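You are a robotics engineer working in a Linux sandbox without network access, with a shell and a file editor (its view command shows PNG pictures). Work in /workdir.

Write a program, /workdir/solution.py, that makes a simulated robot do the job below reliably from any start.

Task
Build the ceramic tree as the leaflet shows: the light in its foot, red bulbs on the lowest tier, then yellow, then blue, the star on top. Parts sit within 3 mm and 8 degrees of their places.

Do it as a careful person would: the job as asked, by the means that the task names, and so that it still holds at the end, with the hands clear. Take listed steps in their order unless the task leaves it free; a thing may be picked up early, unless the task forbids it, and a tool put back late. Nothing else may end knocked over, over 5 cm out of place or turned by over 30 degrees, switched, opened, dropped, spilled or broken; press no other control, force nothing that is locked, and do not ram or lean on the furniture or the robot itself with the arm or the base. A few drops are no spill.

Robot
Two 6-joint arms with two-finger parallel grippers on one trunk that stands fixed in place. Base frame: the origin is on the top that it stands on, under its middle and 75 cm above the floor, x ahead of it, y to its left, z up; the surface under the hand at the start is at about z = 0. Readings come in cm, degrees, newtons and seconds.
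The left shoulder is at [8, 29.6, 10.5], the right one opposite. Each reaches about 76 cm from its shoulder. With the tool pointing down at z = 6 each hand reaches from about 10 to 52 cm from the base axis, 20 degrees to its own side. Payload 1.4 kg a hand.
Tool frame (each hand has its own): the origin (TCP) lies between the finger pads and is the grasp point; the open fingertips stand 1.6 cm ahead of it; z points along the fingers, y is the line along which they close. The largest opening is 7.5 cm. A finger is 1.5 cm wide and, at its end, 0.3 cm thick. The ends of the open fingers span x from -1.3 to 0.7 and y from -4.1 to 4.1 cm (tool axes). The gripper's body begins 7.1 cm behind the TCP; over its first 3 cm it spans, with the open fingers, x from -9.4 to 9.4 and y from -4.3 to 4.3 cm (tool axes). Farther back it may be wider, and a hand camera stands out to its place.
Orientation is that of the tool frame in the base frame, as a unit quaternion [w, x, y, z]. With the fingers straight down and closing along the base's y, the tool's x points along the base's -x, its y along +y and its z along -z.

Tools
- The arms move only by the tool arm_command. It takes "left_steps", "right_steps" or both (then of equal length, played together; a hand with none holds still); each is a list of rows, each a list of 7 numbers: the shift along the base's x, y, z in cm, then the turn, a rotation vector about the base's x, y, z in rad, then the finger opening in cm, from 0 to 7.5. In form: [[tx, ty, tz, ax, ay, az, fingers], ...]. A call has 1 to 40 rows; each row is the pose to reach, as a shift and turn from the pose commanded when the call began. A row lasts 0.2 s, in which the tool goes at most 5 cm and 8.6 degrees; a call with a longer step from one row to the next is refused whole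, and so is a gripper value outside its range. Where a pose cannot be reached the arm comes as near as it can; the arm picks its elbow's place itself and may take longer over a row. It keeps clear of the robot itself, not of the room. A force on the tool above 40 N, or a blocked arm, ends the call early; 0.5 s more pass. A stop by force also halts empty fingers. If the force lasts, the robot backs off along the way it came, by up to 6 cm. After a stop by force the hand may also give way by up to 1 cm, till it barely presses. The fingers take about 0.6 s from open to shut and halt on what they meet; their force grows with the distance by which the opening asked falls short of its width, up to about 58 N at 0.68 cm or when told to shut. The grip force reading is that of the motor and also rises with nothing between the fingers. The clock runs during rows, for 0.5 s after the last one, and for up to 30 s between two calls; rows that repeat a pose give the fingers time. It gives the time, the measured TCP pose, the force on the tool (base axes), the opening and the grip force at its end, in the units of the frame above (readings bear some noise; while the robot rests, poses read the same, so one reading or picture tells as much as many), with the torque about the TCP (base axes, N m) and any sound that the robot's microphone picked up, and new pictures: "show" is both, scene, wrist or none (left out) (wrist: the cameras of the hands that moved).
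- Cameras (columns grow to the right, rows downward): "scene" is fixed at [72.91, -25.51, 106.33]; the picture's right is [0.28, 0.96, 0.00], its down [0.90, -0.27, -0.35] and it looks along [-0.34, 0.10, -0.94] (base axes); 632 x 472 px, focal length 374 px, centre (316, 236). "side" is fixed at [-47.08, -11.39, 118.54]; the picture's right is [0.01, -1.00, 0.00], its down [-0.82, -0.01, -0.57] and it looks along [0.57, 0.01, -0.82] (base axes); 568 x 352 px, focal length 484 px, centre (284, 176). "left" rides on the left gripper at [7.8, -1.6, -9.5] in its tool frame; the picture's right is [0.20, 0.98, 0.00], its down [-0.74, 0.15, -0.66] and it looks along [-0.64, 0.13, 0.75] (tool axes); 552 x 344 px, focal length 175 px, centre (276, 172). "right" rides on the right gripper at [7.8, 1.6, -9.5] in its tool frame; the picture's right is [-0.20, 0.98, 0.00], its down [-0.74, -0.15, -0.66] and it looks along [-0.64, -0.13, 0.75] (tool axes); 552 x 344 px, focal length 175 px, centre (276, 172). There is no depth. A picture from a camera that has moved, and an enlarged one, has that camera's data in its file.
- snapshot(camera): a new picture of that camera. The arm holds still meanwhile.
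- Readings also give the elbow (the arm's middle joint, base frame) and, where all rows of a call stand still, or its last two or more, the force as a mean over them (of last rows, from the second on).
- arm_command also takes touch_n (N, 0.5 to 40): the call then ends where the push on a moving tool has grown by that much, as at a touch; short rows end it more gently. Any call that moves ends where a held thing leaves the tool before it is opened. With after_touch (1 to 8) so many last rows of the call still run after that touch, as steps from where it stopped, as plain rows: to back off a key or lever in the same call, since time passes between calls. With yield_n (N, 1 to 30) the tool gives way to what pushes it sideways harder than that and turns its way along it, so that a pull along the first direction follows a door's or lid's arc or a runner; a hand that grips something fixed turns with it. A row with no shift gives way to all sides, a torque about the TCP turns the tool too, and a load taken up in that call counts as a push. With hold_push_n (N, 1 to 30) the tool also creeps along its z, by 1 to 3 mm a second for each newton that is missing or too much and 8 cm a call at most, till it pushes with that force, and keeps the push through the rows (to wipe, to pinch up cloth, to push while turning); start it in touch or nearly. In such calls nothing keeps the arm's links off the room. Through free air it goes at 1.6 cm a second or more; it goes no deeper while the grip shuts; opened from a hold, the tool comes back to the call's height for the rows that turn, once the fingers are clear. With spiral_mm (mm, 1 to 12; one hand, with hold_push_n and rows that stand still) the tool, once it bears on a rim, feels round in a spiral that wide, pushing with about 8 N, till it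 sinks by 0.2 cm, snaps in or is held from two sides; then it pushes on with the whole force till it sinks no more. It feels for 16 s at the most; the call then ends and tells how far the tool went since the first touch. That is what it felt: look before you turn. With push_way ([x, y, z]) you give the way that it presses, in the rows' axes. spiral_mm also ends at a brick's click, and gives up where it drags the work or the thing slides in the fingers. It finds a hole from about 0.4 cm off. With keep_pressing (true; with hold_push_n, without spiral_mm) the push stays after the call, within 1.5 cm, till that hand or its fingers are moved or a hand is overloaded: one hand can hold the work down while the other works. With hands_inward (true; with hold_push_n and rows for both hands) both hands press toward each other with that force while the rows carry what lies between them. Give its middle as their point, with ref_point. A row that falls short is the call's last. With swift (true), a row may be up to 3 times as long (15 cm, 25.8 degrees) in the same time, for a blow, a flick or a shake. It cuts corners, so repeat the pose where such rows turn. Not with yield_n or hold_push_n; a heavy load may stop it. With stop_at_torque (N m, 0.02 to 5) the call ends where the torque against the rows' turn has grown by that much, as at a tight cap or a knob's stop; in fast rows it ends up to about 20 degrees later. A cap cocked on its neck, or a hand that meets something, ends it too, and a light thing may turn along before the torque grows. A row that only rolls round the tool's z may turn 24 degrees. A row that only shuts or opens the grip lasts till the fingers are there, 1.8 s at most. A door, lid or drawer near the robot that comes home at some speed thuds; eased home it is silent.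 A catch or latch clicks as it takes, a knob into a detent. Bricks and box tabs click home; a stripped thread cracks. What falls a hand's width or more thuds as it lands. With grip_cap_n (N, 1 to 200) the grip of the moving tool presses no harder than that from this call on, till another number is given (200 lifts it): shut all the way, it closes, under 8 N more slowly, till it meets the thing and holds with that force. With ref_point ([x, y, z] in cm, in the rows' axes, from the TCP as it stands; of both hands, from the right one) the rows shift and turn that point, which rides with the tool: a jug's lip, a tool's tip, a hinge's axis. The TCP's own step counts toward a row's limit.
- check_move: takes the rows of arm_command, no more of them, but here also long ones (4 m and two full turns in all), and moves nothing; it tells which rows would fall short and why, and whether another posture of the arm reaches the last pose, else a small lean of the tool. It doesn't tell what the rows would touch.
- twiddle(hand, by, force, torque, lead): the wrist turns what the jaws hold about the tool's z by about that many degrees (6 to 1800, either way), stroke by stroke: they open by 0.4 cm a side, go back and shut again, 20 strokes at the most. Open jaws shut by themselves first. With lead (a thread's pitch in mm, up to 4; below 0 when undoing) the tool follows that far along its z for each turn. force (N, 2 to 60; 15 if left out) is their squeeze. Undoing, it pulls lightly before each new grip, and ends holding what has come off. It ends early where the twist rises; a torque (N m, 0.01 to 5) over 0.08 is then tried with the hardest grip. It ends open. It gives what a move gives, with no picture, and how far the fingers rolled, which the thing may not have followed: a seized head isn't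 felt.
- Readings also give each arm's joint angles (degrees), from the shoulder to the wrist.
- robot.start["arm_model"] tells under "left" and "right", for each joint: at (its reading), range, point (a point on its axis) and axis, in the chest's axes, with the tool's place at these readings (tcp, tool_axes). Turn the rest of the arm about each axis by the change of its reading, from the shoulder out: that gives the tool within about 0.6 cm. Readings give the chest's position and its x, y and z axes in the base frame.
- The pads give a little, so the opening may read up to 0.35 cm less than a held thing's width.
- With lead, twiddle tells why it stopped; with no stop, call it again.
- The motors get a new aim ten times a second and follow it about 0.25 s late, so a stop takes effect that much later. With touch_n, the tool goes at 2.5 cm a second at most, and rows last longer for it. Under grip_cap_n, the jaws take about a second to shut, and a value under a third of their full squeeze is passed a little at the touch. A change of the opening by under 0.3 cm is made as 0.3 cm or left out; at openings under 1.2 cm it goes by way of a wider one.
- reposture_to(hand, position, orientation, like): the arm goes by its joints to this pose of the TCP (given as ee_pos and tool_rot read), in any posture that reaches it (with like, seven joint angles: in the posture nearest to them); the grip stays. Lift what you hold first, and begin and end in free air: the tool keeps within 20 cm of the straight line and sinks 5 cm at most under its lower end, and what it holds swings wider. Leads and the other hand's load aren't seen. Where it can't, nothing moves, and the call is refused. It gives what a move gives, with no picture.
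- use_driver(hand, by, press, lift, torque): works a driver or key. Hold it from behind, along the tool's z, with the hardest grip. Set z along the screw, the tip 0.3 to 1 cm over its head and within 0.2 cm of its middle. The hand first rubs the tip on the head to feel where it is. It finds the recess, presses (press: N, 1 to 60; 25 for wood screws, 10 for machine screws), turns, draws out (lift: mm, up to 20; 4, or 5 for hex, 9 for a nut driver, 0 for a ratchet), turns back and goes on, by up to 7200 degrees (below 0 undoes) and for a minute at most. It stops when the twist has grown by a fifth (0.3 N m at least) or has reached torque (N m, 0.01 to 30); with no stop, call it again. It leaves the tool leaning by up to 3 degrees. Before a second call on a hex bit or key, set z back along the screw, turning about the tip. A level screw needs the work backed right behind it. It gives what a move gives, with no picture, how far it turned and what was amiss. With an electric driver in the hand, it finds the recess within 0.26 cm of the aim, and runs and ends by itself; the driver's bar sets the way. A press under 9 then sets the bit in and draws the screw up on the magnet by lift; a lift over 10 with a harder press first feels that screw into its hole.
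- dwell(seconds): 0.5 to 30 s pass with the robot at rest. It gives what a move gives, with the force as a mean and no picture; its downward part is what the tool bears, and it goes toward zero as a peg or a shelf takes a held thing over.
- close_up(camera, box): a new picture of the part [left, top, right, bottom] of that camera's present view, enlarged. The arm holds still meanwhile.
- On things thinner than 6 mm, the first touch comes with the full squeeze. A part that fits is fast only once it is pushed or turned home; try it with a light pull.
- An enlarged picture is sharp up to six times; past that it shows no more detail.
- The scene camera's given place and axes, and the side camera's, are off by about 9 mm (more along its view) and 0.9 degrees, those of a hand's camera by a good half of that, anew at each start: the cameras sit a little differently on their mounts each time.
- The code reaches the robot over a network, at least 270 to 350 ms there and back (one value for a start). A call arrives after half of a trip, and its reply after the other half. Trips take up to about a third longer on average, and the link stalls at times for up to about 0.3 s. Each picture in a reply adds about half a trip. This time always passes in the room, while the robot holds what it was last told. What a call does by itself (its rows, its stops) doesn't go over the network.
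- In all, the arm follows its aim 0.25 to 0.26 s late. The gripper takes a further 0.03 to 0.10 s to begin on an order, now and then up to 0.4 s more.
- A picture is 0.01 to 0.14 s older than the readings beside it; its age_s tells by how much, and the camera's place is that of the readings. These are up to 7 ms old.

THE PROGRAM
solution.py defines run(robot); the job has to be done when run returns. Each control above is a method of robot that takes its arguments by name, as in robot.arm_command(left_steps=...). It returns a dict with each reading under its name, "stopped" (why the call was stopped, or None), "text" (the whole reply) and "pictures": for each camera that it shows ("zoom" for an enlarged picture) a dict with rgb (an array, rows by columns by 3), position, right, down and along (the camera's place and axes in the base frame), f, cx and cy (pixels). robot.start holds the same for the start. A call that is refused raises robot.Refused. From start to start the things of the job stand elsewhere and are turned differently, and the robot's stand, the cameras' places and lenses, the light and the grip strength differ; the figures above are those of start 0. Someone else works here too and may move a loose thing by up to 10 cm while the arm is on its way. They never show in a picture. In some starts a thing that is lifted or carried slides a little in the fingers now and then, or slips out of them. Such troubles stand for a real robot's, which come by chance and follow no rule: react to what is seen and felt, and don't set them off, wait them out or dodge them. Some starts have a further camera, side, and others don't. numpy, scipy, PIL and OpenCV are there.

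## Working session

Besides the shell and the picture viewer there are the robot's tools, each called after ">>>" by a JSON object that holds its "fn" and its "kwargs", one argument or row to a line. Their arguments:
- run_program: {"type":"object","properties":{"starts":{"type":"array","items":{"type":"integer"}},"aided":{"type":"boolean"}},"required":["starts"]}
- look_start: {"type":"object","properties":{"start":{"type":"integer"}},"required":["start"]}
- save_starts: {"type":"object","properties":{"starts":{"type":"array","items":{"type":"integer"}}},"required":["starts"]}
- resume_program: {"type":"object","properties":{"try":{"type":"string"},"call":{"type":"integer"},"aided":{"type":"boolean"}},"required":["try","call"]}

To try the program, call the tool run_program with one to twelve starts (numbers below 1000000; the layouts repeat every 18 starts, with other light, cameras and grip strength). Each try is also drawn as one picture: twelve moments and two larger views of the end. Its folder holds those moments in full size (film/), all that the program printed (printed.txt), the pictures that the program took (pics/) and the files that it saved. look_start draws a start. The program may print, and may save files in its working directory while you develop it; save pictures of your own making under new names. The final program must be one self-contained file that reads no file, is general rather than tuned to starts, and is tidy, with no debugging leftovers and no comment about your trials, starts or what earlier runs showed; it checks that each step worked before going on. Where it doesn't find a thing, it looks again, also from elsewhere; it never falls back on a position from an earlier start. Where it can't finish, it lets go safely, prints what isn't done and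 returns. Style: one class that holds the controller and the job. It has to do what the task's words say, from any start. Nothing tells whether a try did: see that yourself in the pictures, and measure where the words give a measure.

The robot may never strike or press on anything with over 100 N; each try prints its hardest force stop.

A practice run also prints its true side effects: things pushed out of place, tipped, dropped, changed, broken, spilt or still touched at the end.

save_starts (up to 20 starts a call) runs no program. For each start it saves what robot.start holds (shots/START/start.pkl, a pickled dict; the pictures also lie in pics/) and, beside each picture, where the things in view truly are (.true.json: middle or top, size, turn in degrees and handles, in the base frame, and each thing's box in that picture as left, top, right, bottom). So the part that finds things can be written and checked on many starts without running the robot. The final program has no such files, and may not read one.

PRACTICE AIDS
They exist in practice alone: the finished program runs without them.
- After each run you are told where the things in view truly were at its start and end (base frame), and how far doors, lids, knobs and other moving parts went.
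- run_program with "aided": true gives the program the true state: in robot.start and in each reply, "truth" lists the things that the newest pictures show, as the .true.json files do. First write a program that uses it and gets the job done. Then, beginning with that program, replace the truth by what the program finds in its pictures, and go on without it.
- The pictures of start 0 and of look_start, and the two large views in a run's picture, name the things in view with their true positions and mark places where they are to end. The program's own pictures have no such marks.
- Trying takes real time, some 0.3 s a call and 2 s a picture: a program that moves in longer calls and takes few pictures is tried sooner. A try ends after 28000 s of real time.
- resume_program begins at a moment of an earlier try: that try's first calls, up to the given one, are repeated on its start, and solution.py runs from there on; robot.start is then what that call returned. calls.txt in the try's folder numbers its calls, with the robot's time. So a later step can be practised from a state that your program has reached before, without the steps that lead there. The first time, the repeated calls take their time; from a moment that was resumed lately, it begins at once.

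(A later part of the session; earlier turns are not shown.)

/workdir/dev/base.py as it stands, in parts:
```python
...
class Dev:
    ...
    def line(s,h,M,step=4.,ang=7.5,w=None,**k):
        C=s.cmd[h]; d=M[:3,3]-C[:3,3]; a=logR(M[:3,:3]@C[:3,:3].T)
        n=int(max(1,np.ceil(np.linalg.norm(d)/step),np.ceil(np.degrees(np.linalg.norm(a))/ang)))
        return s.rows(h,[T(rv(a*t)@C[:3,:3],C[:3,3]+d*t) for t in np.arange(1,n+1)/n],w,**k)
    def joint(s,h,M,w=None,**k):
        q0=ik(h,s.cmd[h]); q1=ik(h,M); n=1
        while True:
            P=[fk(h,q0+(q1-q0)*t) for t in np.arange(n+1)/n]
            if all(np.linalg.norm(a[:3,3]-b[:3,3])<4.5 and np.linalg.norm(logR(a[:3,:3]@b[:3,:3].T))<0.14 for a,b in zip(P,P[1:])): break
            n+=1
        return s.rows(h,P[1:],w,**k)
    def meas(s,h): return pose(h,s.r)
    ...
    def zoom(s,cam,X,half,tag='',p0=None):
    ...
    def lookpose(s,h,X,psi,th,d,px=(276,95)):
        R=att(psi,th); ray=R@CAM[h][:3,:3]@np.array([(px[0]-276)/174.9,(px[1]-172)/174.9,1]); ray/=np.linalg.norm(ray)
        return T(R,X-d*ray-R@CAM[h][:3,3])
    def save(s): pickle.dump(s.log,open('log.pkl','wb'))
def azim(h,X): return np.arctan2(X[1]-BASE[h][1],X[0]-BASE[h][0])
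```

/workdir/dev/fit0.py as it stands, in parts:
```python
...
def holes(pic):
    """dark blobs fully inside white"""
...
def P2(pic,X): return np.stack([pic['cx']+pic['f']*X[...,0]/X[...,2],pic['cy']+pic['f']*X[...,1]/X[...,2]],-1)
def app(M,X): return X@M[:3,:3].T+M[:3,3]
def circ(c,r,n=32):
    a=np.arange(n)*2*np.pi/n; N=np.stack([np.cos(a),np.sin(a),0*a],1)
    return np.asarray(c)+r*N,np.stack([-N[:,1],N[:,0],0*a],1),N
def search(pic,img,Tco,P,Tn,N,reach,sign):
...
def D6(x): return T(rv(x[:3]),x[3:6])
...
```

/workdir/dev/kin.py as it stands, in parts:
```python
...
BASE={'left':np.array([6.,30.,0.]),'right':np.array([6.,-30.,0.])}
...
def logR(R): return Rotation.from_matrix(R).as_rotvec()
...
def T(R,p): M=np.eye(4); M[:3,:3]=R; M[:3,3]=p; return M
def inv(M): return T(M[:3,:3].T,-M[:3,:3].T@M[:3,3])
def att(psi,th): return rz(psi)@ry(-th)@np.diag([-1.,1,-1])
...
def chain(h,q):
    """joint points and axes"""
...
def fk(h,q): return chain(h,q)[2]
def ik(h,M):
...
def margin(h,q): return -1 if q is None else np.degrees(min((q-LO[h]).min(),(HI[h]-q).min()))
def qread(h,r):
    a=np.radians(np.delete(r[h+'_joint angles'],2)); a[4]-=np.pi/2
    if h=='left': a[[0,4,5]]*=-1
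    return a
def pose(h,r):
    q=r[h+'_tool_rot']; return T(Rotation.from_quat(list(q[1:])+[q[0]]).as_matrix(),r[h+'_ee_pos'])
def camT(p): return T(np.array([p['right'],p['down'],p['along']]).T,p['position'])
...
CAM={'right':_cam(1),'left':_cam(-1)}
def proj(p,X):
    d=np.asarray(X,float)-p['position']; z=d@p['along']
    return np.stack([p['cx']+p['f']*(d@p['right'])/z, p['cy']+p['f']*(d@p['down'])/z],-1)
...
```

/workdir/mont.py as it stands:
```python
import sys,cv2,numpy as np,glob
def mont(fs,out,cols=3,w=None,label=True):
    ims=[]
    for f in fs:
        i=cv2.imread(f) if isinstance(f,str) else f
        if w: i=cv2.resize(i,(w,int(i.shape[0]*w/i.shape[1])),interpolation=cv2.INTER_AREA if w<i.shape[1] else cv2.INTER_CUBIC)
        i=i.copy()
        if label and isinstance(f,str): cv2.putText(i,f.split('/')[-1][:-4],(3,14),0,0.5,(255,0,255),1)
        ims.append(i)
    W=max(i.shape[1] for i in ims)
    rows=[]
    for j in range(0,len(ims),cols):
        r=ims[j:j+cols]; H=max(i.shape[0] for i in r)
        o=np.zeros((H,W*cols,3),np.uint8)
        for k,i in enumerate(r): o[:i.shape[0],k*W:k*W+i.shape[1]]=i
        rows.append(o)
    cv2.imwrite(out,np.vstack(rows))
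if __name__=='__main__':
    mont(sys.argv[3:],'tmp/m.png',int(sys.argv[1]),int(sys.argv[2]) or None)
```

View /workdir/tmp/m.png

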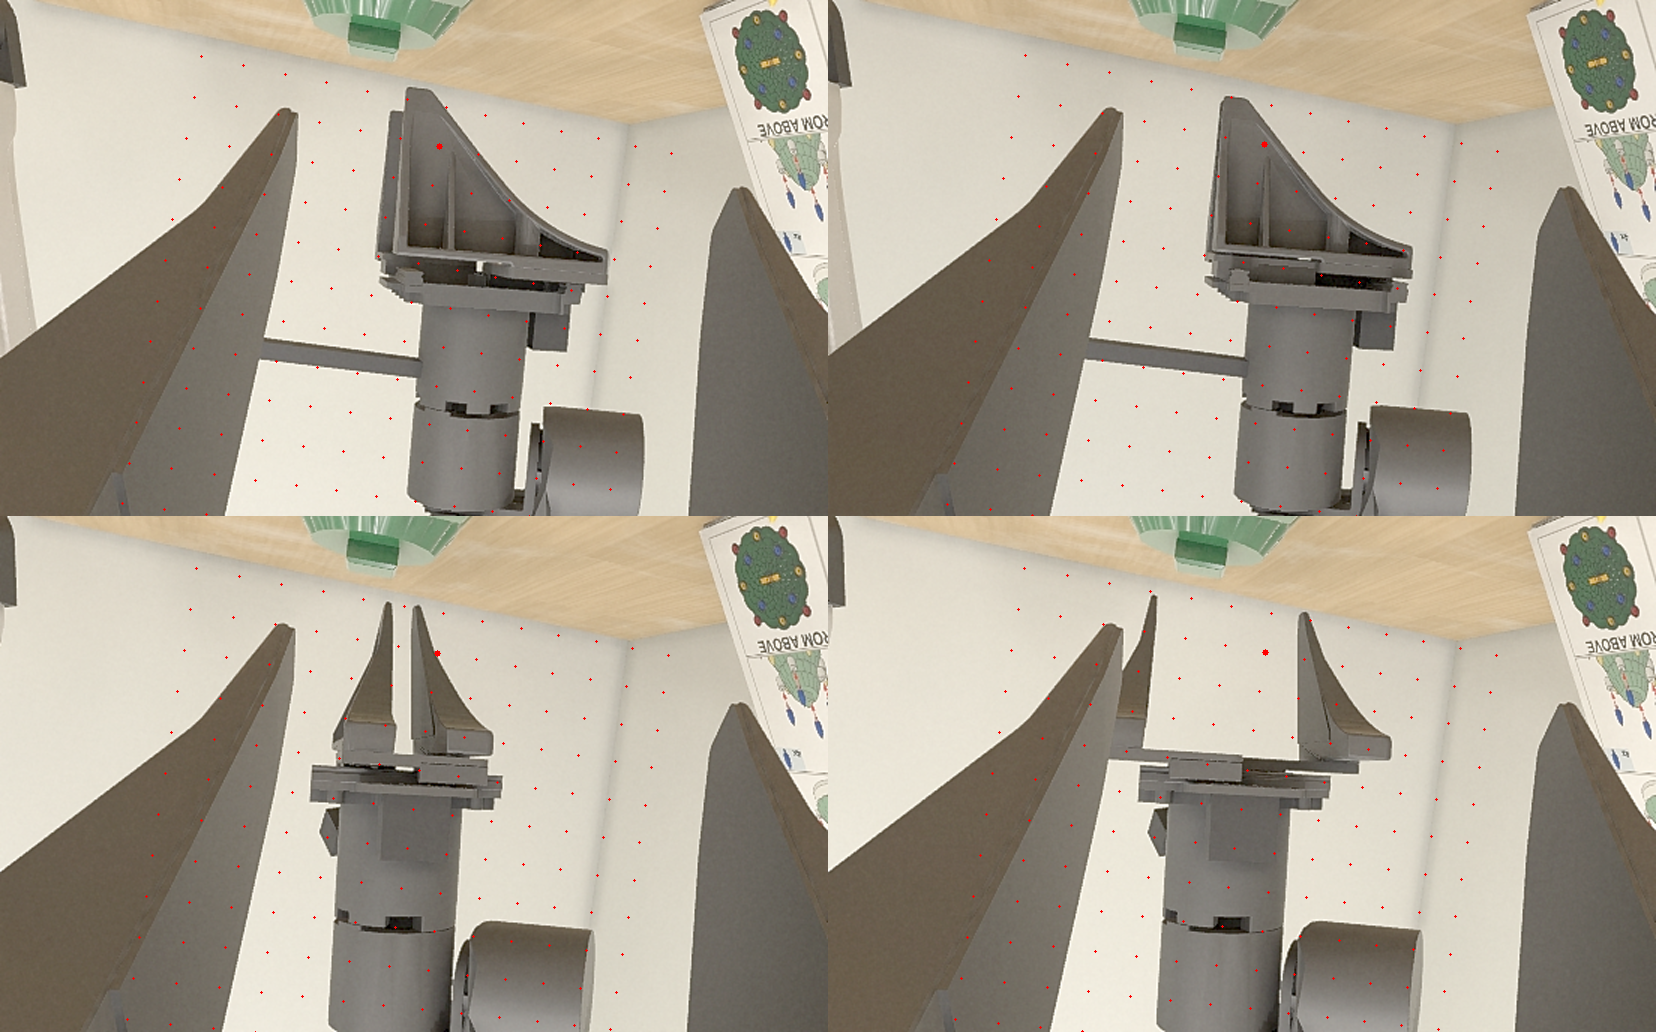

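```bash
cd /workdir/dev; cat > cal0.py <<'EOF'
from fit0 import *
L=[l for l in pickle.load(open('/workdir/runs/006_start13/log.pkl','rb')) if l['tag'][0]=='cal']
def socks(p):
    out=[]
    for (x,y,yaw),R0,ph,z in ((p[0:3],p[6],45,p[8]),(p[3:6],p[7],0,p[9])):
        out+=[[x+R0*np.cos(a),y+R0*np.sin(a),z] for a in np.radians(yaw+ph+90*np.arange(4))]
    return np.array(out)
p0=np.array([32.9,-35.8,-80,33.7,-19.4,-86,7.3,5.75,1.9,1.9]); S=socks(p0)
obs=[]
for l in L:
    pic=l['pic']; C=camT(pic); Tc=inv(C); H=holes(pic)
    if len(H)<3: continue
    u=P2(pic,app(Tc,S)); best=None
    for a in H:
        for b in u:
            if np.linalg.norm(a[:2]-b)>60: continue
            d=np.linalg.norm(u[:,None]+a[:2]-b-H[None,:,:2],axis=2); sc=np.minimum(d.min(1),22).sum()
            if best is None or sc<best[0]: best=(sc,d.argmin(1),d.min(1)<22)
    if best is None or best[2].sum()<3: continue
    ok=best[2]; uv=H[best[1]][ok,:2]
    r=least_squares(lambda x:np.r_[(P2(pic,app(D6(x)@Tc,S[ok]))-uv).ravel(),x[:3]*3,x[3:]*.1],np.zeros(6))
    if np.abs(r.fun).max()>3: continue
    Tc=D6(r.x)@Tc; img=cv2.GaussianBlur(pic['rgb'][...,2].astype(np.float32),(0,0),.6)
    for k in np.flatnonzero(ok):
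        x=np.zeros(3)
        for reach in (2,1.5):
            M=[search(pic,img,Tc,*circ(S[k]+x,rr),reach,sg) for rr,sg in ((.8,-1),(.29,1))]
            rr=least_squares(lambda x:np.concatenate([((P2(pic,app(Tc,circ(S[k]+x,r_)[0]))-q)*n).sum(1)*(g>8) for r_,(q,n,g) in zip((.8,.29),M)]+[x*.5]),x,loss='cauchy',f_scale=.3); x=rr.x
        if np.median(np.abs(rr.fun))<.4: obs.append((l,k,P2(pic,app(Tc,S[k]+x))))
print(len(obs),len({id(o[0]) for o in obs}))
V={}
for l,k,u in obs:
    v=V.setdefault(id(l),dict(tag=l['tag'],C=camT(l['pic']),A=pose('right',l['r']),cmd=l['cmd']['right'],pic={a:l['pic'][a] for a in('f','cx','cy')},k=[],u=[],r=l['r'])); v['k'].append(k); v['u'].append(u)
pickle.dump(list(V.values()),open('cal13.pkl','wb'))
X=np.array([np.r_[np.degrees(logR((inv(CAM['right'])@inv(v['A'])@v['C'])[:3,:3])),(inv(v['A'])@v['C'])[:3,3]] for v in V.values()]); np.set_printoptions(precision=3); print(X.mean(0),X.std(0))
print('cmd-meas joints',np.degrees([ik('right',v['cmd'])-ik('right',v['A']) for v in V.values()]).std(0),np.degrees([ik('right',v['cmd'])-ik('right',v['A']) for v in V.values()]).mean(0))
EOF
python3 cal0.py; cat > cal1.py <<'EOF'
from fit0 import *
np.set_printoptions(precision=3)
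V=pickle.load(open('cal13.pkl','rb'))
def socks(p):
    out=[]
    for (x,y,yaw),R0,ph,z in ((p[0:3],p[6],45,p[8]),(p[3:6],p[7],0,p[9])):
        out+=[[x+R0*np.cos(a),y+R0*np.sin(a),z] for a in np.radians(yaw+ph+90*np.arange(4))]
    return np.array(out)
p0=np.array([32.9,-35.8,-80,33.7,-19.4,-86,7.3,5.75,1.9,1.9])
def torque(q):
    P,A,M=chain('right',q); ms=[((P[1]+P[2])/2,1.2,1),((P[2]+P[3])/2,1.0,2),((P[3]+P[4])/2,.45,3),(P[4],.4,4),(app(M,np.array([-4.2,0,-9.])),.7,5)]
    return np.array([sum(np.cross(c-P[j],[0,0,-9.81*m])@A[j] for c,m,k in ms if k>=j)/100 for j in range(6)])
for v in V:
    v['q']=ik('right',v['C']@inv(CAM['right'])); v['tau']=torque(v['q']); v['u']=np.array(v['u']); v['e']=ik('right',v['cmd'])-v['q']
def run(name,feat,n):
    def res(x):
        S=socks(p0+x[:10]); E=D6(x[10:16]); out=[]
        for v in V:
            q=v['q']+np.radians(feat(v,x[17:])); C=fk('right',q)@CAM['right']@E; X=app(inv(C),S[v['k']]); pic=dict(v['pic']); pic['f']*=1+x[16]
            out.append(((P2(pic,X)-v['u'])*X[:,2:]/pic['f']).ravel()*10)
        return np.concatenate(out+[x[:10]*[3,3,.3,3,3,.3,.1,.1,.1,.1],x[10:]*.01])
    r=least_squares(res,np.zeros(17+n),loss='soft_l1',f_scale=.5); x=r.x
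    print(name,'rms mm %.3f'%np.sqrt(np.mean(r.fun**2)),'obj',p0+x[:10],'\n  mount',np.degrees(x[10:13]),x[13:17],'\n  par',x[17:])
    return r
if __name__=='__main__':
    run('offset',lambda v,x:x,6)
    run('offset+flex',lambda v,x:x[:6]+x[6:]*v['tau'],12)
    run('offset+flex+play',lambda v,x:x[:6]+x[6:12]*v['tau']+x[12:]*np.tanh(v['tau']/.05),18)
    run('offset+flex+play+e',lambda v,x:x[:6]+x[6:12]*v['tau']+x[12:18]*np.tanh(v['tau']/.05)+x[18:]*np.degrees(v['e']),24)
    run('offset+flex+play+scale',lambda v,x:x[:6]+x[6:12]*v['tau']+x[12:18]*np.tanh(v['tau']/.05)+x[18:]*(v['q']-[0,0,1.5,1,0,0]),24)
EOF
time python3 cal1.py
```

```text
425 80
[ 0.042 -0.094 -0.035  7.761  1.665 -9.49 ] [0.131 0.083 0.09  0.063 0.058 0.032]
cmd-meas joints [0.34  0.438 0.498 0.343 0.371 0.489] [ 0.095 -0.006  0.023 -0.132 -0.031 -0.01 ]
offset rms mm 0.686 obj [ 31.059 -35.809 -81.343  32.291 -19.37  -87.945   7.165   5.774   2.23    2.241] 
  mount [-0.462 -1.803  2.71 ] [ 0.234  0.02  -0.609  0.001] 
  par [-1.214  0.032  0.065  4.023 -0.847  0.509]
offset+flex rms mm 0.642 obj [ 30.954 -35.761 -81.296  32.157 -19.417 -87.865   7.127   5.741   2.285   2.307] 
  mount [-0.332 -1.986  2.828] [ 0.31   0.118 -0.509 -0.   ] 
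  par [-1.181 -0.791  0.409  3.744 -0.849  0.271 -0.     0.105  0.033  0.269 -0.028  9.224]
offset+flex+play rms mm 0.570 obj [ 30.921 -35.762 -81.243  32.109 -19.417 -87.799   7.126   5.742   2.142   2.151] 
  mount [-0.36  -2.117  2.929] [ 0.366  0.106 -0.533  0.   ] 
  par [-1.156 -0.985  0.907  3.318 -0.832  0.067  0.     0.093 -0.147  0.227 -0.651  0.144 -0.     0.077  0.907  0.153  0.118  0.216]
offset+flex+play+e rms mm 0.511 obj [ 30.97  -35.774 -81.258  32.16  -19.406 -87.801   7.136   5.749   2.185   2.187] 
  mount [-0.373 -2.175  2.947] [ 0.386  0.078 -0.555  0.001] 
  par [-1.162 -0.822  0.643  3.487 -0.802  0.008  0.     0.069 -0.099  0.111 -0.489 -0.063 -0.     0.122  0.643  0.148  0.129 -0.084 -0.101 -0.101 -0.03  -0.024  0.127 -0.04 ]
offset+flex+play+scale rms mm 0.550 obj [ 31.149 -35.808 -81.282  32.357 -19.373 -87.868   7.164   5.772   1.775   1.789] 
  mount [-0.402 -2.154  2.981] [ 0.377 -0.047 -0.504  0.002] 
  par [-1.203  0.179  0.434  2.794 -0.845 -0.009 -0.    -0.059  0.006  0.498 -2.183  0.128  0.     0.084  0.434  0.15   0.127 -0.534 -0.229  0.941  0.131  0.427 -0.894 -0.02 ]
real	0m17.592s
user	0m29.029s
sys	0m0.044s
```

```bash
cd /workdir
cat > solution.py <<'EOF'
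import sys; sys.path.insert(0,'/workdir/dev')
from base import *
import cv2
sys.stdout=open('dbg.txt','w',buffering=1)
def run(robot):
    D=Dev(robot)
    for h in BASE:
        M=D.cmd[h].copy(); M[:3,:3]=att(0,np.radians(20)); M[:3,3]=BASE[h]+[27,0,22]; D.joint(h,M)
    def green(c): return (c[...,1]>c[...,0]*1.1)
    def yel(c): return (c[...,2]<.3*c[...,0])&(c[...,1]>.55*c[...,0])
    def blue(c): return (c[...,2]>1.3*c[...,0])
    def brown(c): return (c[...,2]<.5*c[...,0])&(c[...,1]<.62*c[...,0])&(c[...,1]>.3*c[...,0])
    jobs=[('left',[44.5,12.5,2.5],green,4,[(-20,0,17),(0,20,18),(0,42,22),(35,30,20),(60,10,18)]),
          ('left',[31,26,3.5],yel,3.2,[(-20,0,17),(0,20,17),(0,42,20),(60,35,18),(85,15,17),(-60,30,18)]),
          ('left',[25.3,22,1.9],blue,2.3,[(-30,20,16),(50,35,17),(-60,45,19)]),
          ('left',[24.8,41.5,2.6],green,4.5,[(30,45,20),(-30,45,20),(70,30,18)]),
          ('right',[38.5,-2.2,3],brown,7.5,[(0,12,21),(-30,20,22),(25,25,22),(0,48,26)]),
          ('right',[44.5,-18.8,2.6],green,6,[(0,48,25),(-25,45,25)])]
    for h,X,col,half,views in jobs:
        X=np.array(X,float); az=azim(h,X)
        for dpsi,th,d in views:
            M=D.lookpose(h,X,az+np.radians(dpsi),np.radians(th),d,px=(276,100)); q=ik(h,M)
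            if margin(h,q)<1 or M[2,3]<8: print('skip',X,dpsi,th,M[2,3],margin(h,q)); continue
            D.joint(h,M); p=D.zoom(h,X,100,tag=('wide',))
            n,lab,st,c=cv2.connectedComponentsWithStats(col(p['rgb'].astype(float)).astype(np.uint8)); u=proj(p,X)
            k=[i for i in range(1,n) if st[i,4]>40]; k=min(k,key=lambda i:np.linalg.norm(c[i]-u))
            Y=p['position']+((X-p['position'])@p['along'])*(p['along']+p['right']*(c[k][0]-276)/174.9+p['down']*(c[k][1]-172)/174.9)
            D.zoom(h,Y,half,tag=('zoom',))
        D.joint(h,T(att(az,np.radians(20)),BASE[h]+[27*np.cos(az),27*np.sin(az),22]))
    D.save()
EOF
```

```text
(no output)
```

>>> {"fn": "run_program", "kwargs": {
  "starts": [12]
}}

```text
start 12: the program crashed; ended at 70 s after 56 calls; force stops 0; side effects: none; picture: runs/007_start12/film.png
truly, at the start (base frame, cm): tree foot middle [37.7, -2.2, 2.8], turned -97.0 degrees; battery light middle [40.7, -35.6, 1.3], turned -92.0 degrees; large tree tier middle [23.8, -37.6, 3.0], turned 54.0 degrees; red peg bulb middle [20.3, -5.7, 1.9], turned 82.0 degrees; red peg bulb middle [18.4, 0.9, 1.9], turned 91.0 degrees; red peg bulb middle [11.5, -3.4, 1.9], turned 87.0 degrees; red peg bulb middle [11.0, -10.9, 1.9], turned 54.0 degrees; medium tree tier middle [43.9, -18.8, 2.8], turned -89.0 degrees; yellow peg bulb middle [23.3, 29.1, 1.9], turned -152.0 degrees; yellow peg bulb middle [14.9, 2.9, 1.9], turned 62.0 degrees; yellow peg bulb middle [40.5, 17.2, 1.9], turned -52.0 degrees; yellow peg bulb middle [48.3, 22.3, 1.9], turned 114.0 degrees; small tree tier middle [24.4, 40.6, 2.6], turned -54.0 degrees; blue peg bulb middle [24.9, 20.9, 1.9], turned -159.0 degrees; blue peg bulb middle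 [23.7, -11.8, 1.9], turned 168.0 degrees; blue peg bulb middle [41.6, 40.3, 1.9], turned 21.0 degrees
truly, at the end (base frame, cm): tree foot middle [37.7, -2.2, 2.8], turned -97.0 degrees; battery light middle [40.7, -35.6, 1.3], turned -92.0 degrees; large tree tier middle [23.8, -37.6, 3.0], turned 54.0 degrees; red peg bulb middle [20.3, -5.7, 1.9], turned 82.0 degrees; red peg bulb middle [18.4, 0.9, 1.9], turned 91.0 degrees; red peg bulb middle [11.5, -3.4, 1.9], turned 87.0 degrees; red peg bulb middle [11.0, -10.9, 1.9], turned 54.0 degrees; medium tree tier middle [43.9, -18.8, 2.8], turned -89.0 degrees; yellow peg bulb middle [23.3, 29.1, 1.9], turned -152.0 degrees; yellow peg bulb middle [14.9, 2.9, 1.9], turned 62.0 degrees; yellow peg bulb middle [40.5, 17.2, 1.9], turned -52.0 degrees; yellow peg bulb middle [48.3, 22.3, 1.9], turned 114.0 degrees; small tree tier middle [24.4, 40.6, 2.6], turned -54.0 degrees; blue peg bulb middle [24.9, 20.9, 1.9], turned -159.0 degrees; blue peg bulb middle [23.7, -11.8, 1.9], turned 168.0 degrees; blue peg bulb middle [41.6, 40.3, 1.9], turned 21.0 degrees
Traceback (most recent call last):
  File "solution.py", line 26, in run
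    k=[i for i in range(1,n) if st[i,4]>40]; k=min(k,key=lambda i:np.linalg.norm(c[i]-u))
                                               ~~~^^^^^^^^^^^^^^^^^^^^^^^^^^^^^^^^^^^^^^^
ValueError: min() iterable argument is empty
```

```bash
cd /workdir; cat runs/007*/dbg.txt; python3 -c "
import pickle,cv2,glob
from mont import mont
L=pickle.load(open(glob.glob('runs/007*/log.pkl')[0],'rb'))
ims=[]
for i,l in enumerate(L):
    if l['tag'][0]=='zoom':
        im=l['pic']['rgb'][::-1,::-1,::-1][:,70:-70].copy(); cv2.putText(im,str(i),(3,20),0,0.7,(255,0,255),2); ims.append(im)
mont(ims,'tmp/m.png',5)
"
```

```text
skip [44.5 12.5  2.5] -20 0 9.09910110635133 -1
!! None ["left hand out of reach, approached as far as the arm can: row 3 (row 3: the arm would meet the robot's body; short by 0.5 cm and 2.0 degrees)"]
!! None ["left hand out of reach, approached as far as the arm can: row 5 (row 5: the arm would meet the robot's body; short by 0.2 cm and 3.0 degrees)"]
!! None ['left hand out of reach, approached as far as the arm can: row 3 (row 3: joint 4 at its end (1 is at the shoulder); short by 1.4 cm and 7.0 degrees)']Traceback (most recent call last):
  File "<string>", line 4, in <module>
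    L=pickle.load(open(glob.glob('runs/007*/log.pkl')[0],'rb'))
                       ~~~~~~~~~~~~~~~~~~~~~~~~~~~~~~^^^
IndexError: list index out of range
```

View /workdir/tmp/m.png

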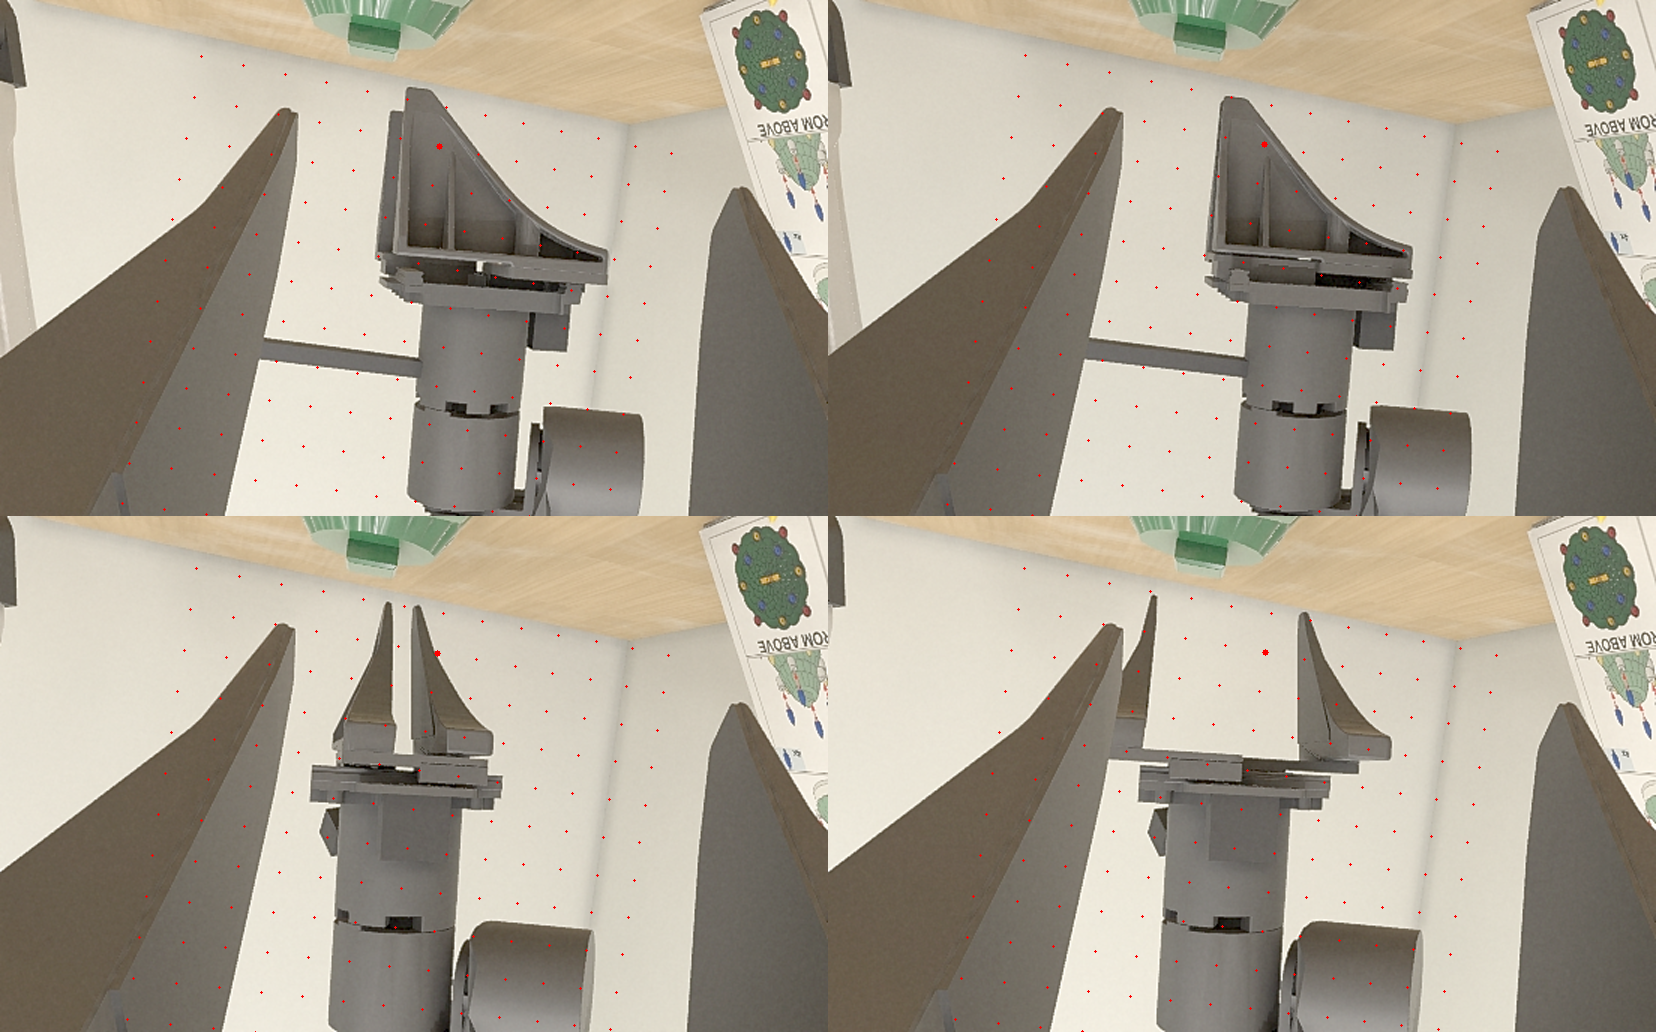

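```bash
cd /workdir; python3 -c "
import pickle,cv2,glob
from mont import mont
ims=[]
for f in sorted(glob.glob('runs/007*/pics/*zoom.png')):
    im=cv2.imread(f)[::-1,::-1][:,90:-90].copy(); cv2.putText(im,f[-12:-9],(3,20),0,0.7,(255,0,255),2); ims.append(im)
mont(ims,'tmp/m.png',5)
"
```

```text
(no output)
```

View /workdir/tmp/m.png

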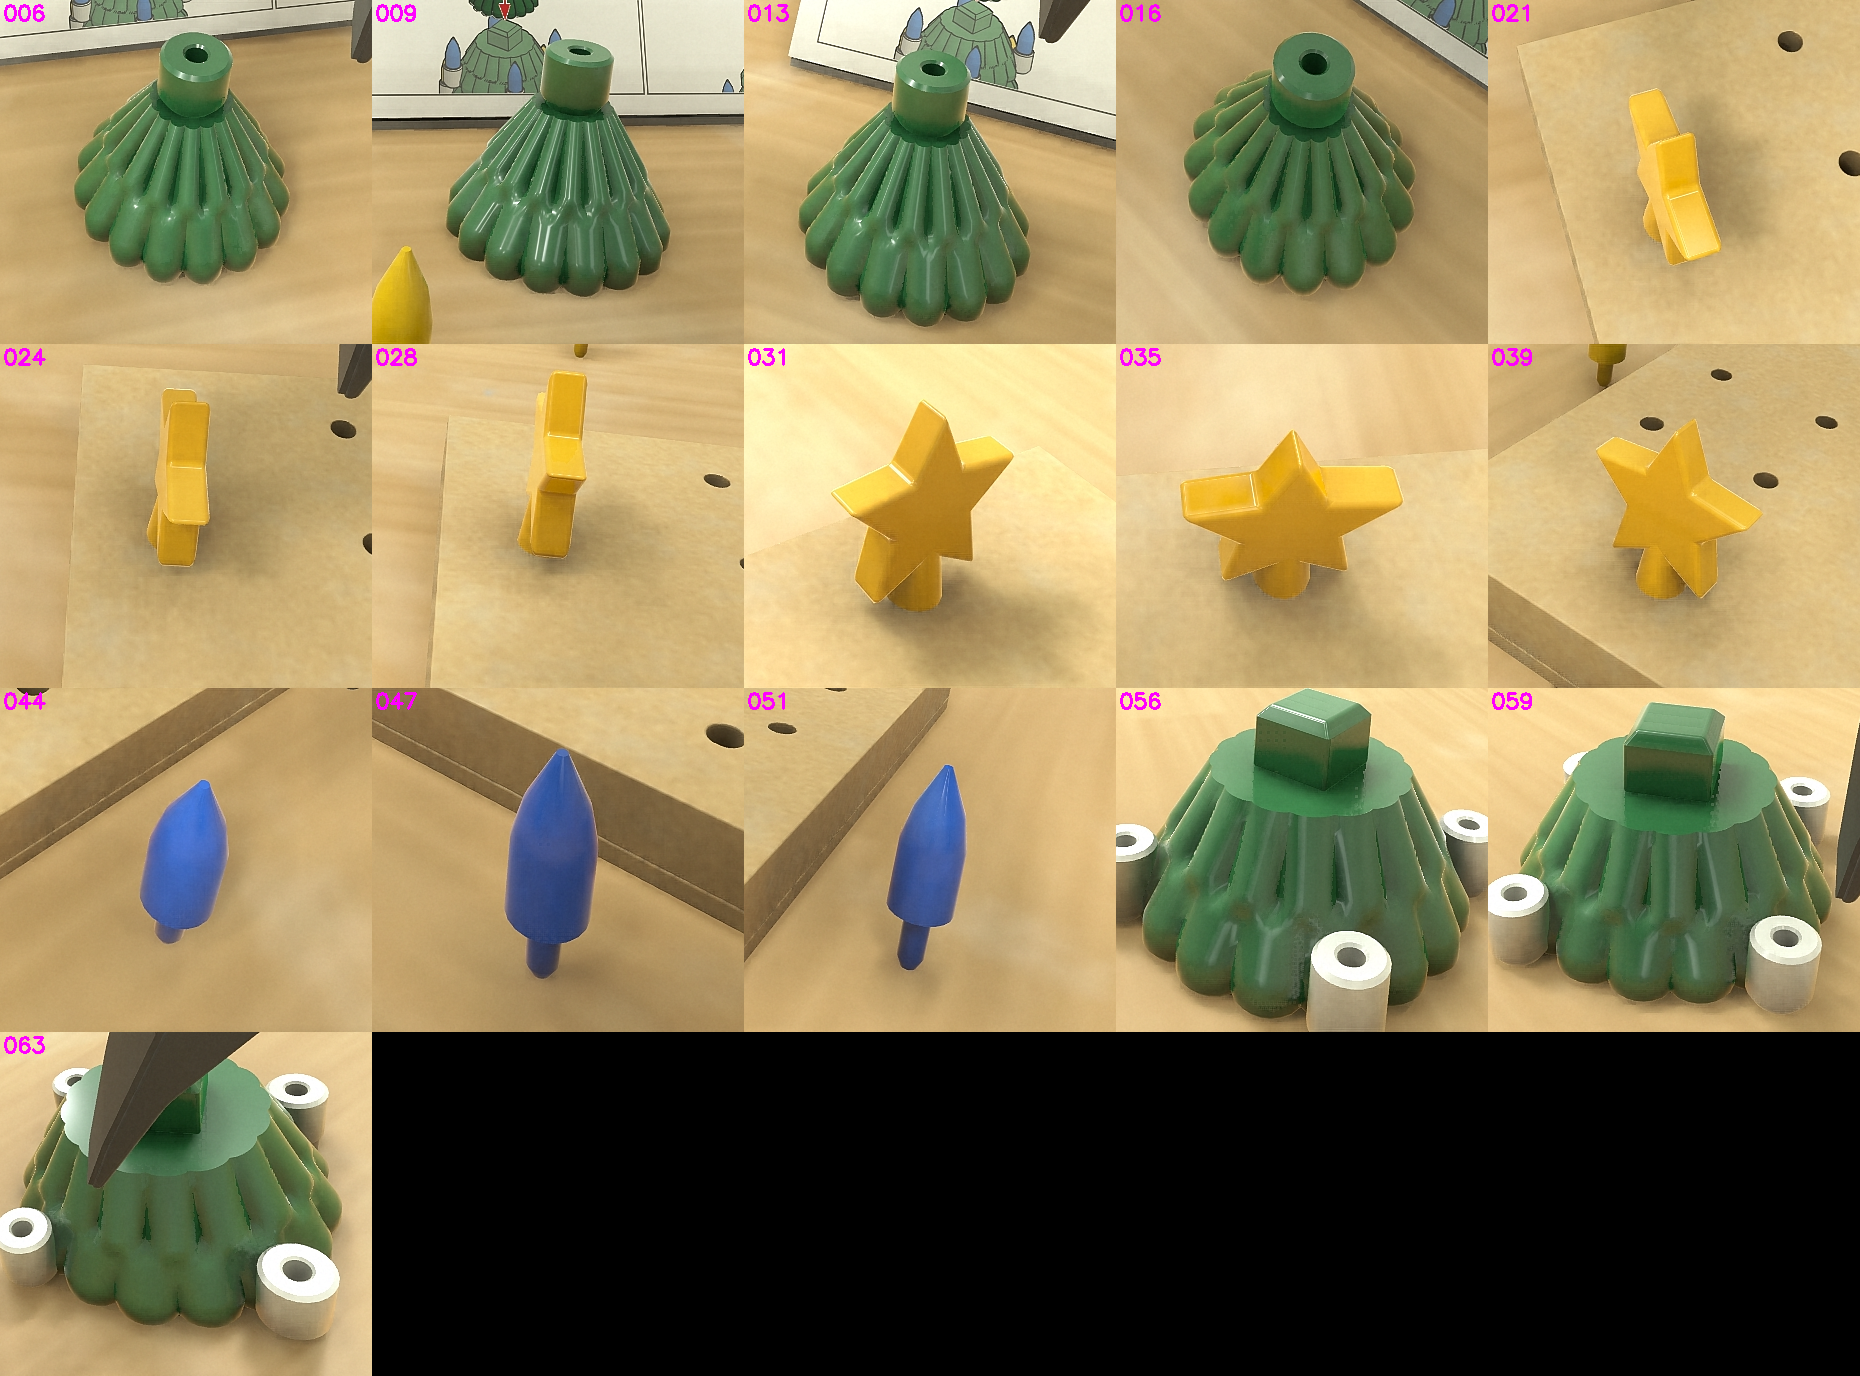

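```bash
cd /workdir; cat > solution.py <<'EOF'
import sys; sys.path.insert(0,'/workdir/dev')
from base import *
import cv2
sys.stdout=open('dbg.txt','w',buffering=1)
def run(robot):
    D=Dev(robot); rng=np.random.default_rng(0); rec=[]
    for h in BASE:
        M=D.cmd[h].copy(); M[:3,:3]=att(0,np.radians(20)); M[:3,3]=BASE[h]+[27,0,22]; D.joint(h,M)
    def both(q,w=None,n=1):
        rows={}
        for h in BASE:
            qq=q*([1,1,1,1,1,1] if h=='right' else [-1,1,1,1,-1,-1]); P=fk(h,qq); C=D.cmd[h]
            rows[h+'_steps']=[[*map(float,P[:3,3]-C[:3,3]),*map(float,logR(P[:3,:3]@C[:3,:3].T)),w if w is not None else 7.5]]*n; D.cmd[h]=P
        D.r=robot.arm_command(**rows)
        rec.append({h:(ik(h,D.cmd[h]),ik(h,D.meas(h)),qread(h,D.r),D.meas(h)) for h in BASE})
    q0=ik('right',T(att(.2,np.radians(20)),BASE['right']+[27,5,16]))
    for h in BASE: D.joint(h,fk(h,q0*([1,1,1,1,1,1] if h=='right' else [-1,1,1,1,-1,-1])))
    q=q0.copy(); sg=np.ones(6)
    for i in range(70):
        flip=rng.random(6)<.3; sg=np.where(flip,-sg,sg); sg=np.where(np.abs(q-q0)>.04,np.sign(q0-q),sg)
        q=q+sg*np.radians(rng.choice([0,.05,.1,.2,.4,.8,1.2],6)); both(q)
    for i in range(3): both(q)
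    pickle.dump(rec,open('rec.pkl','wb'))
    for h in BASE:
        for w in (7.5,5,2.5,1.2):
            D.line(h,D.cmd[h],w=w)
            for box in ([184,110,368,225],[138,110,414,282]):
                z=robot.close_up(camera=h,box=box)['pictures']['zoom']; D.log.append(dict(tag=('finger',D.r[h+'_grip_width']),cam=h,pic=z))
        D.line(h,D.cmd[h],w=7.5)
    D.save()
    tr={t['name']:t for t in robot.start['truth']}
    h='right'
    for name,half,views in (('tree foot',7.5,[(0,12,23),(-30,10,24),(35,25,24),(0,45,28),(60,0,25)]),('medium tree tier',6.5,[(0,48,26),(-25,45,26)]),('large tree tier',7.5,[(50,40,27),(-50,40,27)])):
        X=np.array(tr[name]['centre'])
        for dpsi,th,d in views:
            M=D.lookpose(h,X,azim(h,X)+np.radians(dpsi),np.radians(th),d,px=(276,90)); q=ik(h,M)
            if margin(h,q)<1 or M[2,3]<9.5: print('skip',X,dpsi,th,M[2,3],margin(h,q)); continue
            D.joint(h,M); D.zoom(h,X,half+1,tag=(name,))
    D.save()
EOF
```

```text
(no output)
```

>>> {"fn": "run_program", "kwargs": {
  "starts": [31],
  "aided": true
}}

```text
start 31: the program ran to its end; ended at 124 s after 119 calls; force stops 0; side effects: none; picture: runs/008_start31/film.png
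truly, at the start (base frame, cm): tree foot middle [31.5, -3.0, 2.8], turned -90.0 degrees; battery light middle [41.9, -2.4, 1.3], turned -151.0 degrees; large tree tier middle [32.9, -35.8, 3.0], turned -80.0 degrees; red peg bulb middle [11.6, 20.0, 1.9], turned -134.0 degrees; red peg bulb middle [44.5, 17.3, 1.9], turned 68.0 degrees; red peg bulb middle [19.1, -4.2, 1.9], turned -114.0 degrees; red peg bulb middle [47.1, 24.7, 1.9], turned -115.0 degrees; medium tree tier middle [33.7, -19.4, 2.8], turned -86.0 degrees; yellow peg bulb middle [45.7, 29.8, 1.9], turned -154.0 degrees; yellow peg bulb middle [47.7, -3.3, 1.9], turned 120.0 degrees; yellow peg bulb middle [50.0, -12.9, 1.9], turned -86.0 degrees; yellow peg bulb middle [46.6, 21.2, 1.9], turned 145.0 degrees; small tree tier middle [25.1, 44.7, 2.6], turned 64.0 degrees; blue peg bulb middle [25.3, 32.0, 1.9], turned 152.0 degrees; blue peg bulb middle [44.2, 13.3, 1.9], turned 47.0 degrees; blue peg bulb middle [35.3, 28.0, 0.6], turned 0.0 degrees
truly, at the end (base frame, cm): tree foot middle [31.5, -3.0, 2.8], turned -90.0 degrees; battery light middle [41.9, -2.4, 1.3], turned -151.0 degrees; large tree tier middle [32.9, -35.8, 3.0], turned -80.0 degrees; red peg bulb middle [11.6, 20.0, 1.9], turned -134.0 degrees; red peg bulb middle [44.5, 17.3, 1.9], turned 68.0 degrees; red peg bulb middle [19.1, -4.2, 1.9], turned -114.0 degrees; red peg bulb middle [47.1, 24.7, 1.9], turned -115.0 degrees; medium tree tier middle [33.7, -19.4, 2.8], turned -86.0 degrees; yellow peg bulb middle [45.7, 29.8, 1.9], turned -154.0 degrees; yellow peg bulb middle [46.6, 21.2, 1.9], turned 145.0 degrees; small tree tier middle [25.1, 44.7, 2.6], turned 64.0 degrees; blue peg bulb middle [25.3, 32.0, 1.9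], turned 152.0 degrees; blue peg bulb middle [44.2, 13.3, 1.9], turned 47.0 degrees; blue peg bulb middle [35.3, 28.0, 0.6], turned 0.0 degrees; blue peg bulb middle [33.5, 35.7, 1.9], turned -57.0 degrees; tree tip middle [13.7, 9.7, 2.6], turned -48.0 degrees
```

```bash
cd /workdir; cat runs/008*/dbg.txt; cd dev; python3 -c "
import pickle,glob
from kin import *
rec=pickle.load(open(glob.glob('../runs/008*/rec.pkl')[0],'rb'))
for h in BASE:
    c=np.degrees([r[h][0] for r in rec]); m=np.degrees([r[h][1] for r in rec]); m2=np.degrees([r[h][2] for r in rec])
    print(h,'ik vs read',(m-m2).std(0)); m=(m+m2)/2
    for j in range(6):
        best=None
        for w in np.arange(0,.8,.02):
            for b in np.arange(-.5,.5,.02):
                pred=np.clip(m[:-1,j],c[1:,j]-b-w,c[1:,j]-b+w); e=(pred-m[1:,j]); s=np.sqrt(np.mean(e**2))
                if best is None or s<best[0]: best=(s,w,b,np.abs(e).max())
        print(j,'rms %.3f w %.2f b %.2f max %.2f'%best)
    if h=='right':
      for j in (0,1,3): print(' '.join('%.2f>%.2f'%(a,b) for a,b in zip(c[1:40,j]-m[:39,j],m[1:40,j]-m[:39,j])))
"
```

```text
skip [31.5 -3.   2.8] 60 0 17.33242714801355 -9.151406634613
!! None ["right hand out of reach, approached as far as the arm can: row 4 (row 4: the arm would meet the robot's body; short by 2.2 cm and 5.0 degrees)"]
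left ik vs read [0.05 0.06 0.06 0.05 0.06 0.07]
0 rms 0.115 w 0.20 b -0.08 max 0.30
1 rms 0.133 w 0.36 b -0.10 max 0.38
2 rms 0.160 w 0.50 b -0.06 max 0.50
3 rms 0.153 w 0.34 b 0.02 max 0.43
4 rms 0.128 w 0.26 b -0.14 max 0.36
5 rms 0.125 w 0.26 b -0.04 max 0.36
right ik vs read [0.05 0.05 0.06 0.06 0.07 0.06]
0 rms 0.108 w 0.18 b 0.08 max 0.33
1 rms 0.124 w 0.40 b -0.12 max 0.33
2 rms 0.183 w 0.42 b 0.10 max 0.50
3 rms 0.147 w 0.30 b -0.16 max 0.46
4 rms 0.159 w 0.28 b 0.08 max 0.37
5 rms 0.123 w 0.26 b -0.02 max 0.37
0.73>0.71 -0.03>-0.03 -0.40>-0.27 -0.93>-0.50 -0.53>-0.20 -0.53>-0.38 -0.55>-0.53 -0.42>-0.53 -1.09>-1.07 0.09>-0.00 0.19>0.16 0.03>0.07 -0.05>-0.12 0.87>0.67 0.25>0.09 0.16>0.01 0.25>0.01 0.64>0.27 0.57>0.35 0.62>0.25 0.37>0.05 0.71>0.47 -0.16>-0.28 -0.27>-0.19 -0.08>0.01 0.11>0.08 0.23>0.07 0.96>0.93 0.43>0.09 0.34>0.04 0.30>0.12 0.58>0.15 0.43>0.05 1.17>0.73 0.34>-0.07 0.01>-0.14 0.96>0.75 -0.20>-0.04 -0.06>-0.09
-0.37>-0.05 -0.72>-0.28 -1.24>-0.44 -1.20>-0.71 -0.44>-0.06 -0.48>-0.12 -0.36>-0.07 0.92>0.42 1.70>1.28 0.47>0.08 0.59>0.32 1.07>0.80 0.46>0.40 -0.74>-0.10 -1.03>-0.32 -0.71>-0.22 -0.49>0.00 0.71>0.45 1.46>1.18 0.18>0.14 -0.16>-0.02 -0.54>-0.09 -1.25>-0.66 -0.59>-0.09 -0.70>-0.32 -0.43>-0.03 -1.19>-0.53 -1.07>-0.75 -0.32>0.05 -1.17>-0.82 -0.75>-0.37 -0.28>0.05 0.07>-0.07 0.94>0.60 0.54>0.52 1.22>0.79 0.23>0.10 0.03>-0.02 -1.15>-0.32
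-1.40>-1.17 -0.13>0.04 0.04>0.28 -0.14>-0.04 -1.30>-0.75 -0.50>-0.20 0.11>-0.00 0.31>0.19 0.12>-0.07 1.39>1.07 0.52>0.39 -0.07>-0.02 -0.09>0.16 -0.06>0.11 0.63>0.44 0.28>-0.00 0.39>0.00 0.59>0.49 1.29>1.05 1.45>1.32 0.13>0.18 -0.45>-0.14 -0.30>-0.04 -0.27>0.06 -0.52>-0.07 -1.65>-0.99 -0.77>-0.38 -1.19>-0.86 -0.43>-0.16 -0.37>-0.23 -0.25>-0.01 0.17>0.14 0.23>-0.06 0.49>0.51 -1.22>-0.62 -0.66>-0.28 -0.38>-0.07 0.89>0.78 0.01>-0.04
```

```bash
cd /workdir/dev; python3 -c "
import pickle,glob,cv2
from kin import *
rec=pickle.load(open(glob.glob('../runs/008*/rec.pkl')[0],'rb'))
W={'left':([.2,.36,.5,.34,.26,.26],[-.08,-.1,-.06,.02,-.14,-.04]),'right':([.18,.4,.42,.3,.28,.26],[.08,-.12,.1,-.16,.08,-.02])}
im=np.full((900,1500,3),255,np.uint8)
for k,h in enumerate(BASE):
    c=np.degrees([r[h][0] for r in rec]); m=np.degrees([r[h][1] for r in rec]); w,b=map(np.array,W[h])
    pred=np.clip(m[:-1],c[1:]-b-w,c[1:]-b+w); e=pred-m[1:]
    E=np.array([fk(h,np.radians(p))[:3,3]-r[h][3][:3,3] for p,r in zip(pred,rec[1:])]); print(h,'tcp err mm',E.std(0)*10,'autocorr',[round(np.corrcoef(e[1:,j],e[:-1,j])[0,1],2) for j in range(6)])
    print(np.corrcoef(e.T)[1:4,1:4].ravel()); print('last still',np.array([r[h][3][:3,3] for r in rec[-4:]]).ravel())
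    for j in range(3):
        jj=(0,1,3)[j]
        P=np.stack([(m[:,jj]-m[:,jj].mean())*110+375+750*k,150+300*j-(c[:,jj]-m[:,jj])*150],1).astype(np.int32)
        cv2.line(im,(750*k,150+300*j),(750*k+740,150+300*j),(0,0,0))
        for i in range(1,len(P)):
            cv2.line(im,tuple(map(int,P[i-1])),tuple(map(int,P[i])),(220,220,220)); up=c[i,jj]-c[i-1,jj]
            cv2.circle(im,tuple(map(int,P[i])),5 if abs(up)>.6 else 3,(0,0,255) if up>0.01 else (255,0,0) if up<-.01 else (0,160,0),-1)
cv2.imwrite('../tmp/m.png',im)
"
```

```text
left tcp err mm [0.63 0.59 0.7 ] autocorr [np.float64(0.17), np.float64(-0.09), np.float64(0.16), np.float64(-0.09), np.float64(-0.15), np.float64(0.06)]
[ 1.   -0.59  0.42 -0.59  1.   -0.55  0.42 -0.55  1.  ]
last still [34.39 25.51 18.57 34.39 25.53 18.57 34.39 25.53 18.56 34.38 25.53 18.55]
right tcp err mm [0.68 0.5  0.97] autocorr [np.float64(0.05), np.float64(0.04), np.float64(0.21), np.float64(0.17), np.float64(-0.24), np.float64(0.05)]
[ 1.   -0.31  0.37 -0.31  1.   -0.41  0.37 -0.41  1.  ]
last still [ 34.34 -25.61  18.7   34.34 -25.61  18.7   34.34 -25.61  18.69  34.34 -25.61  18.69]
```

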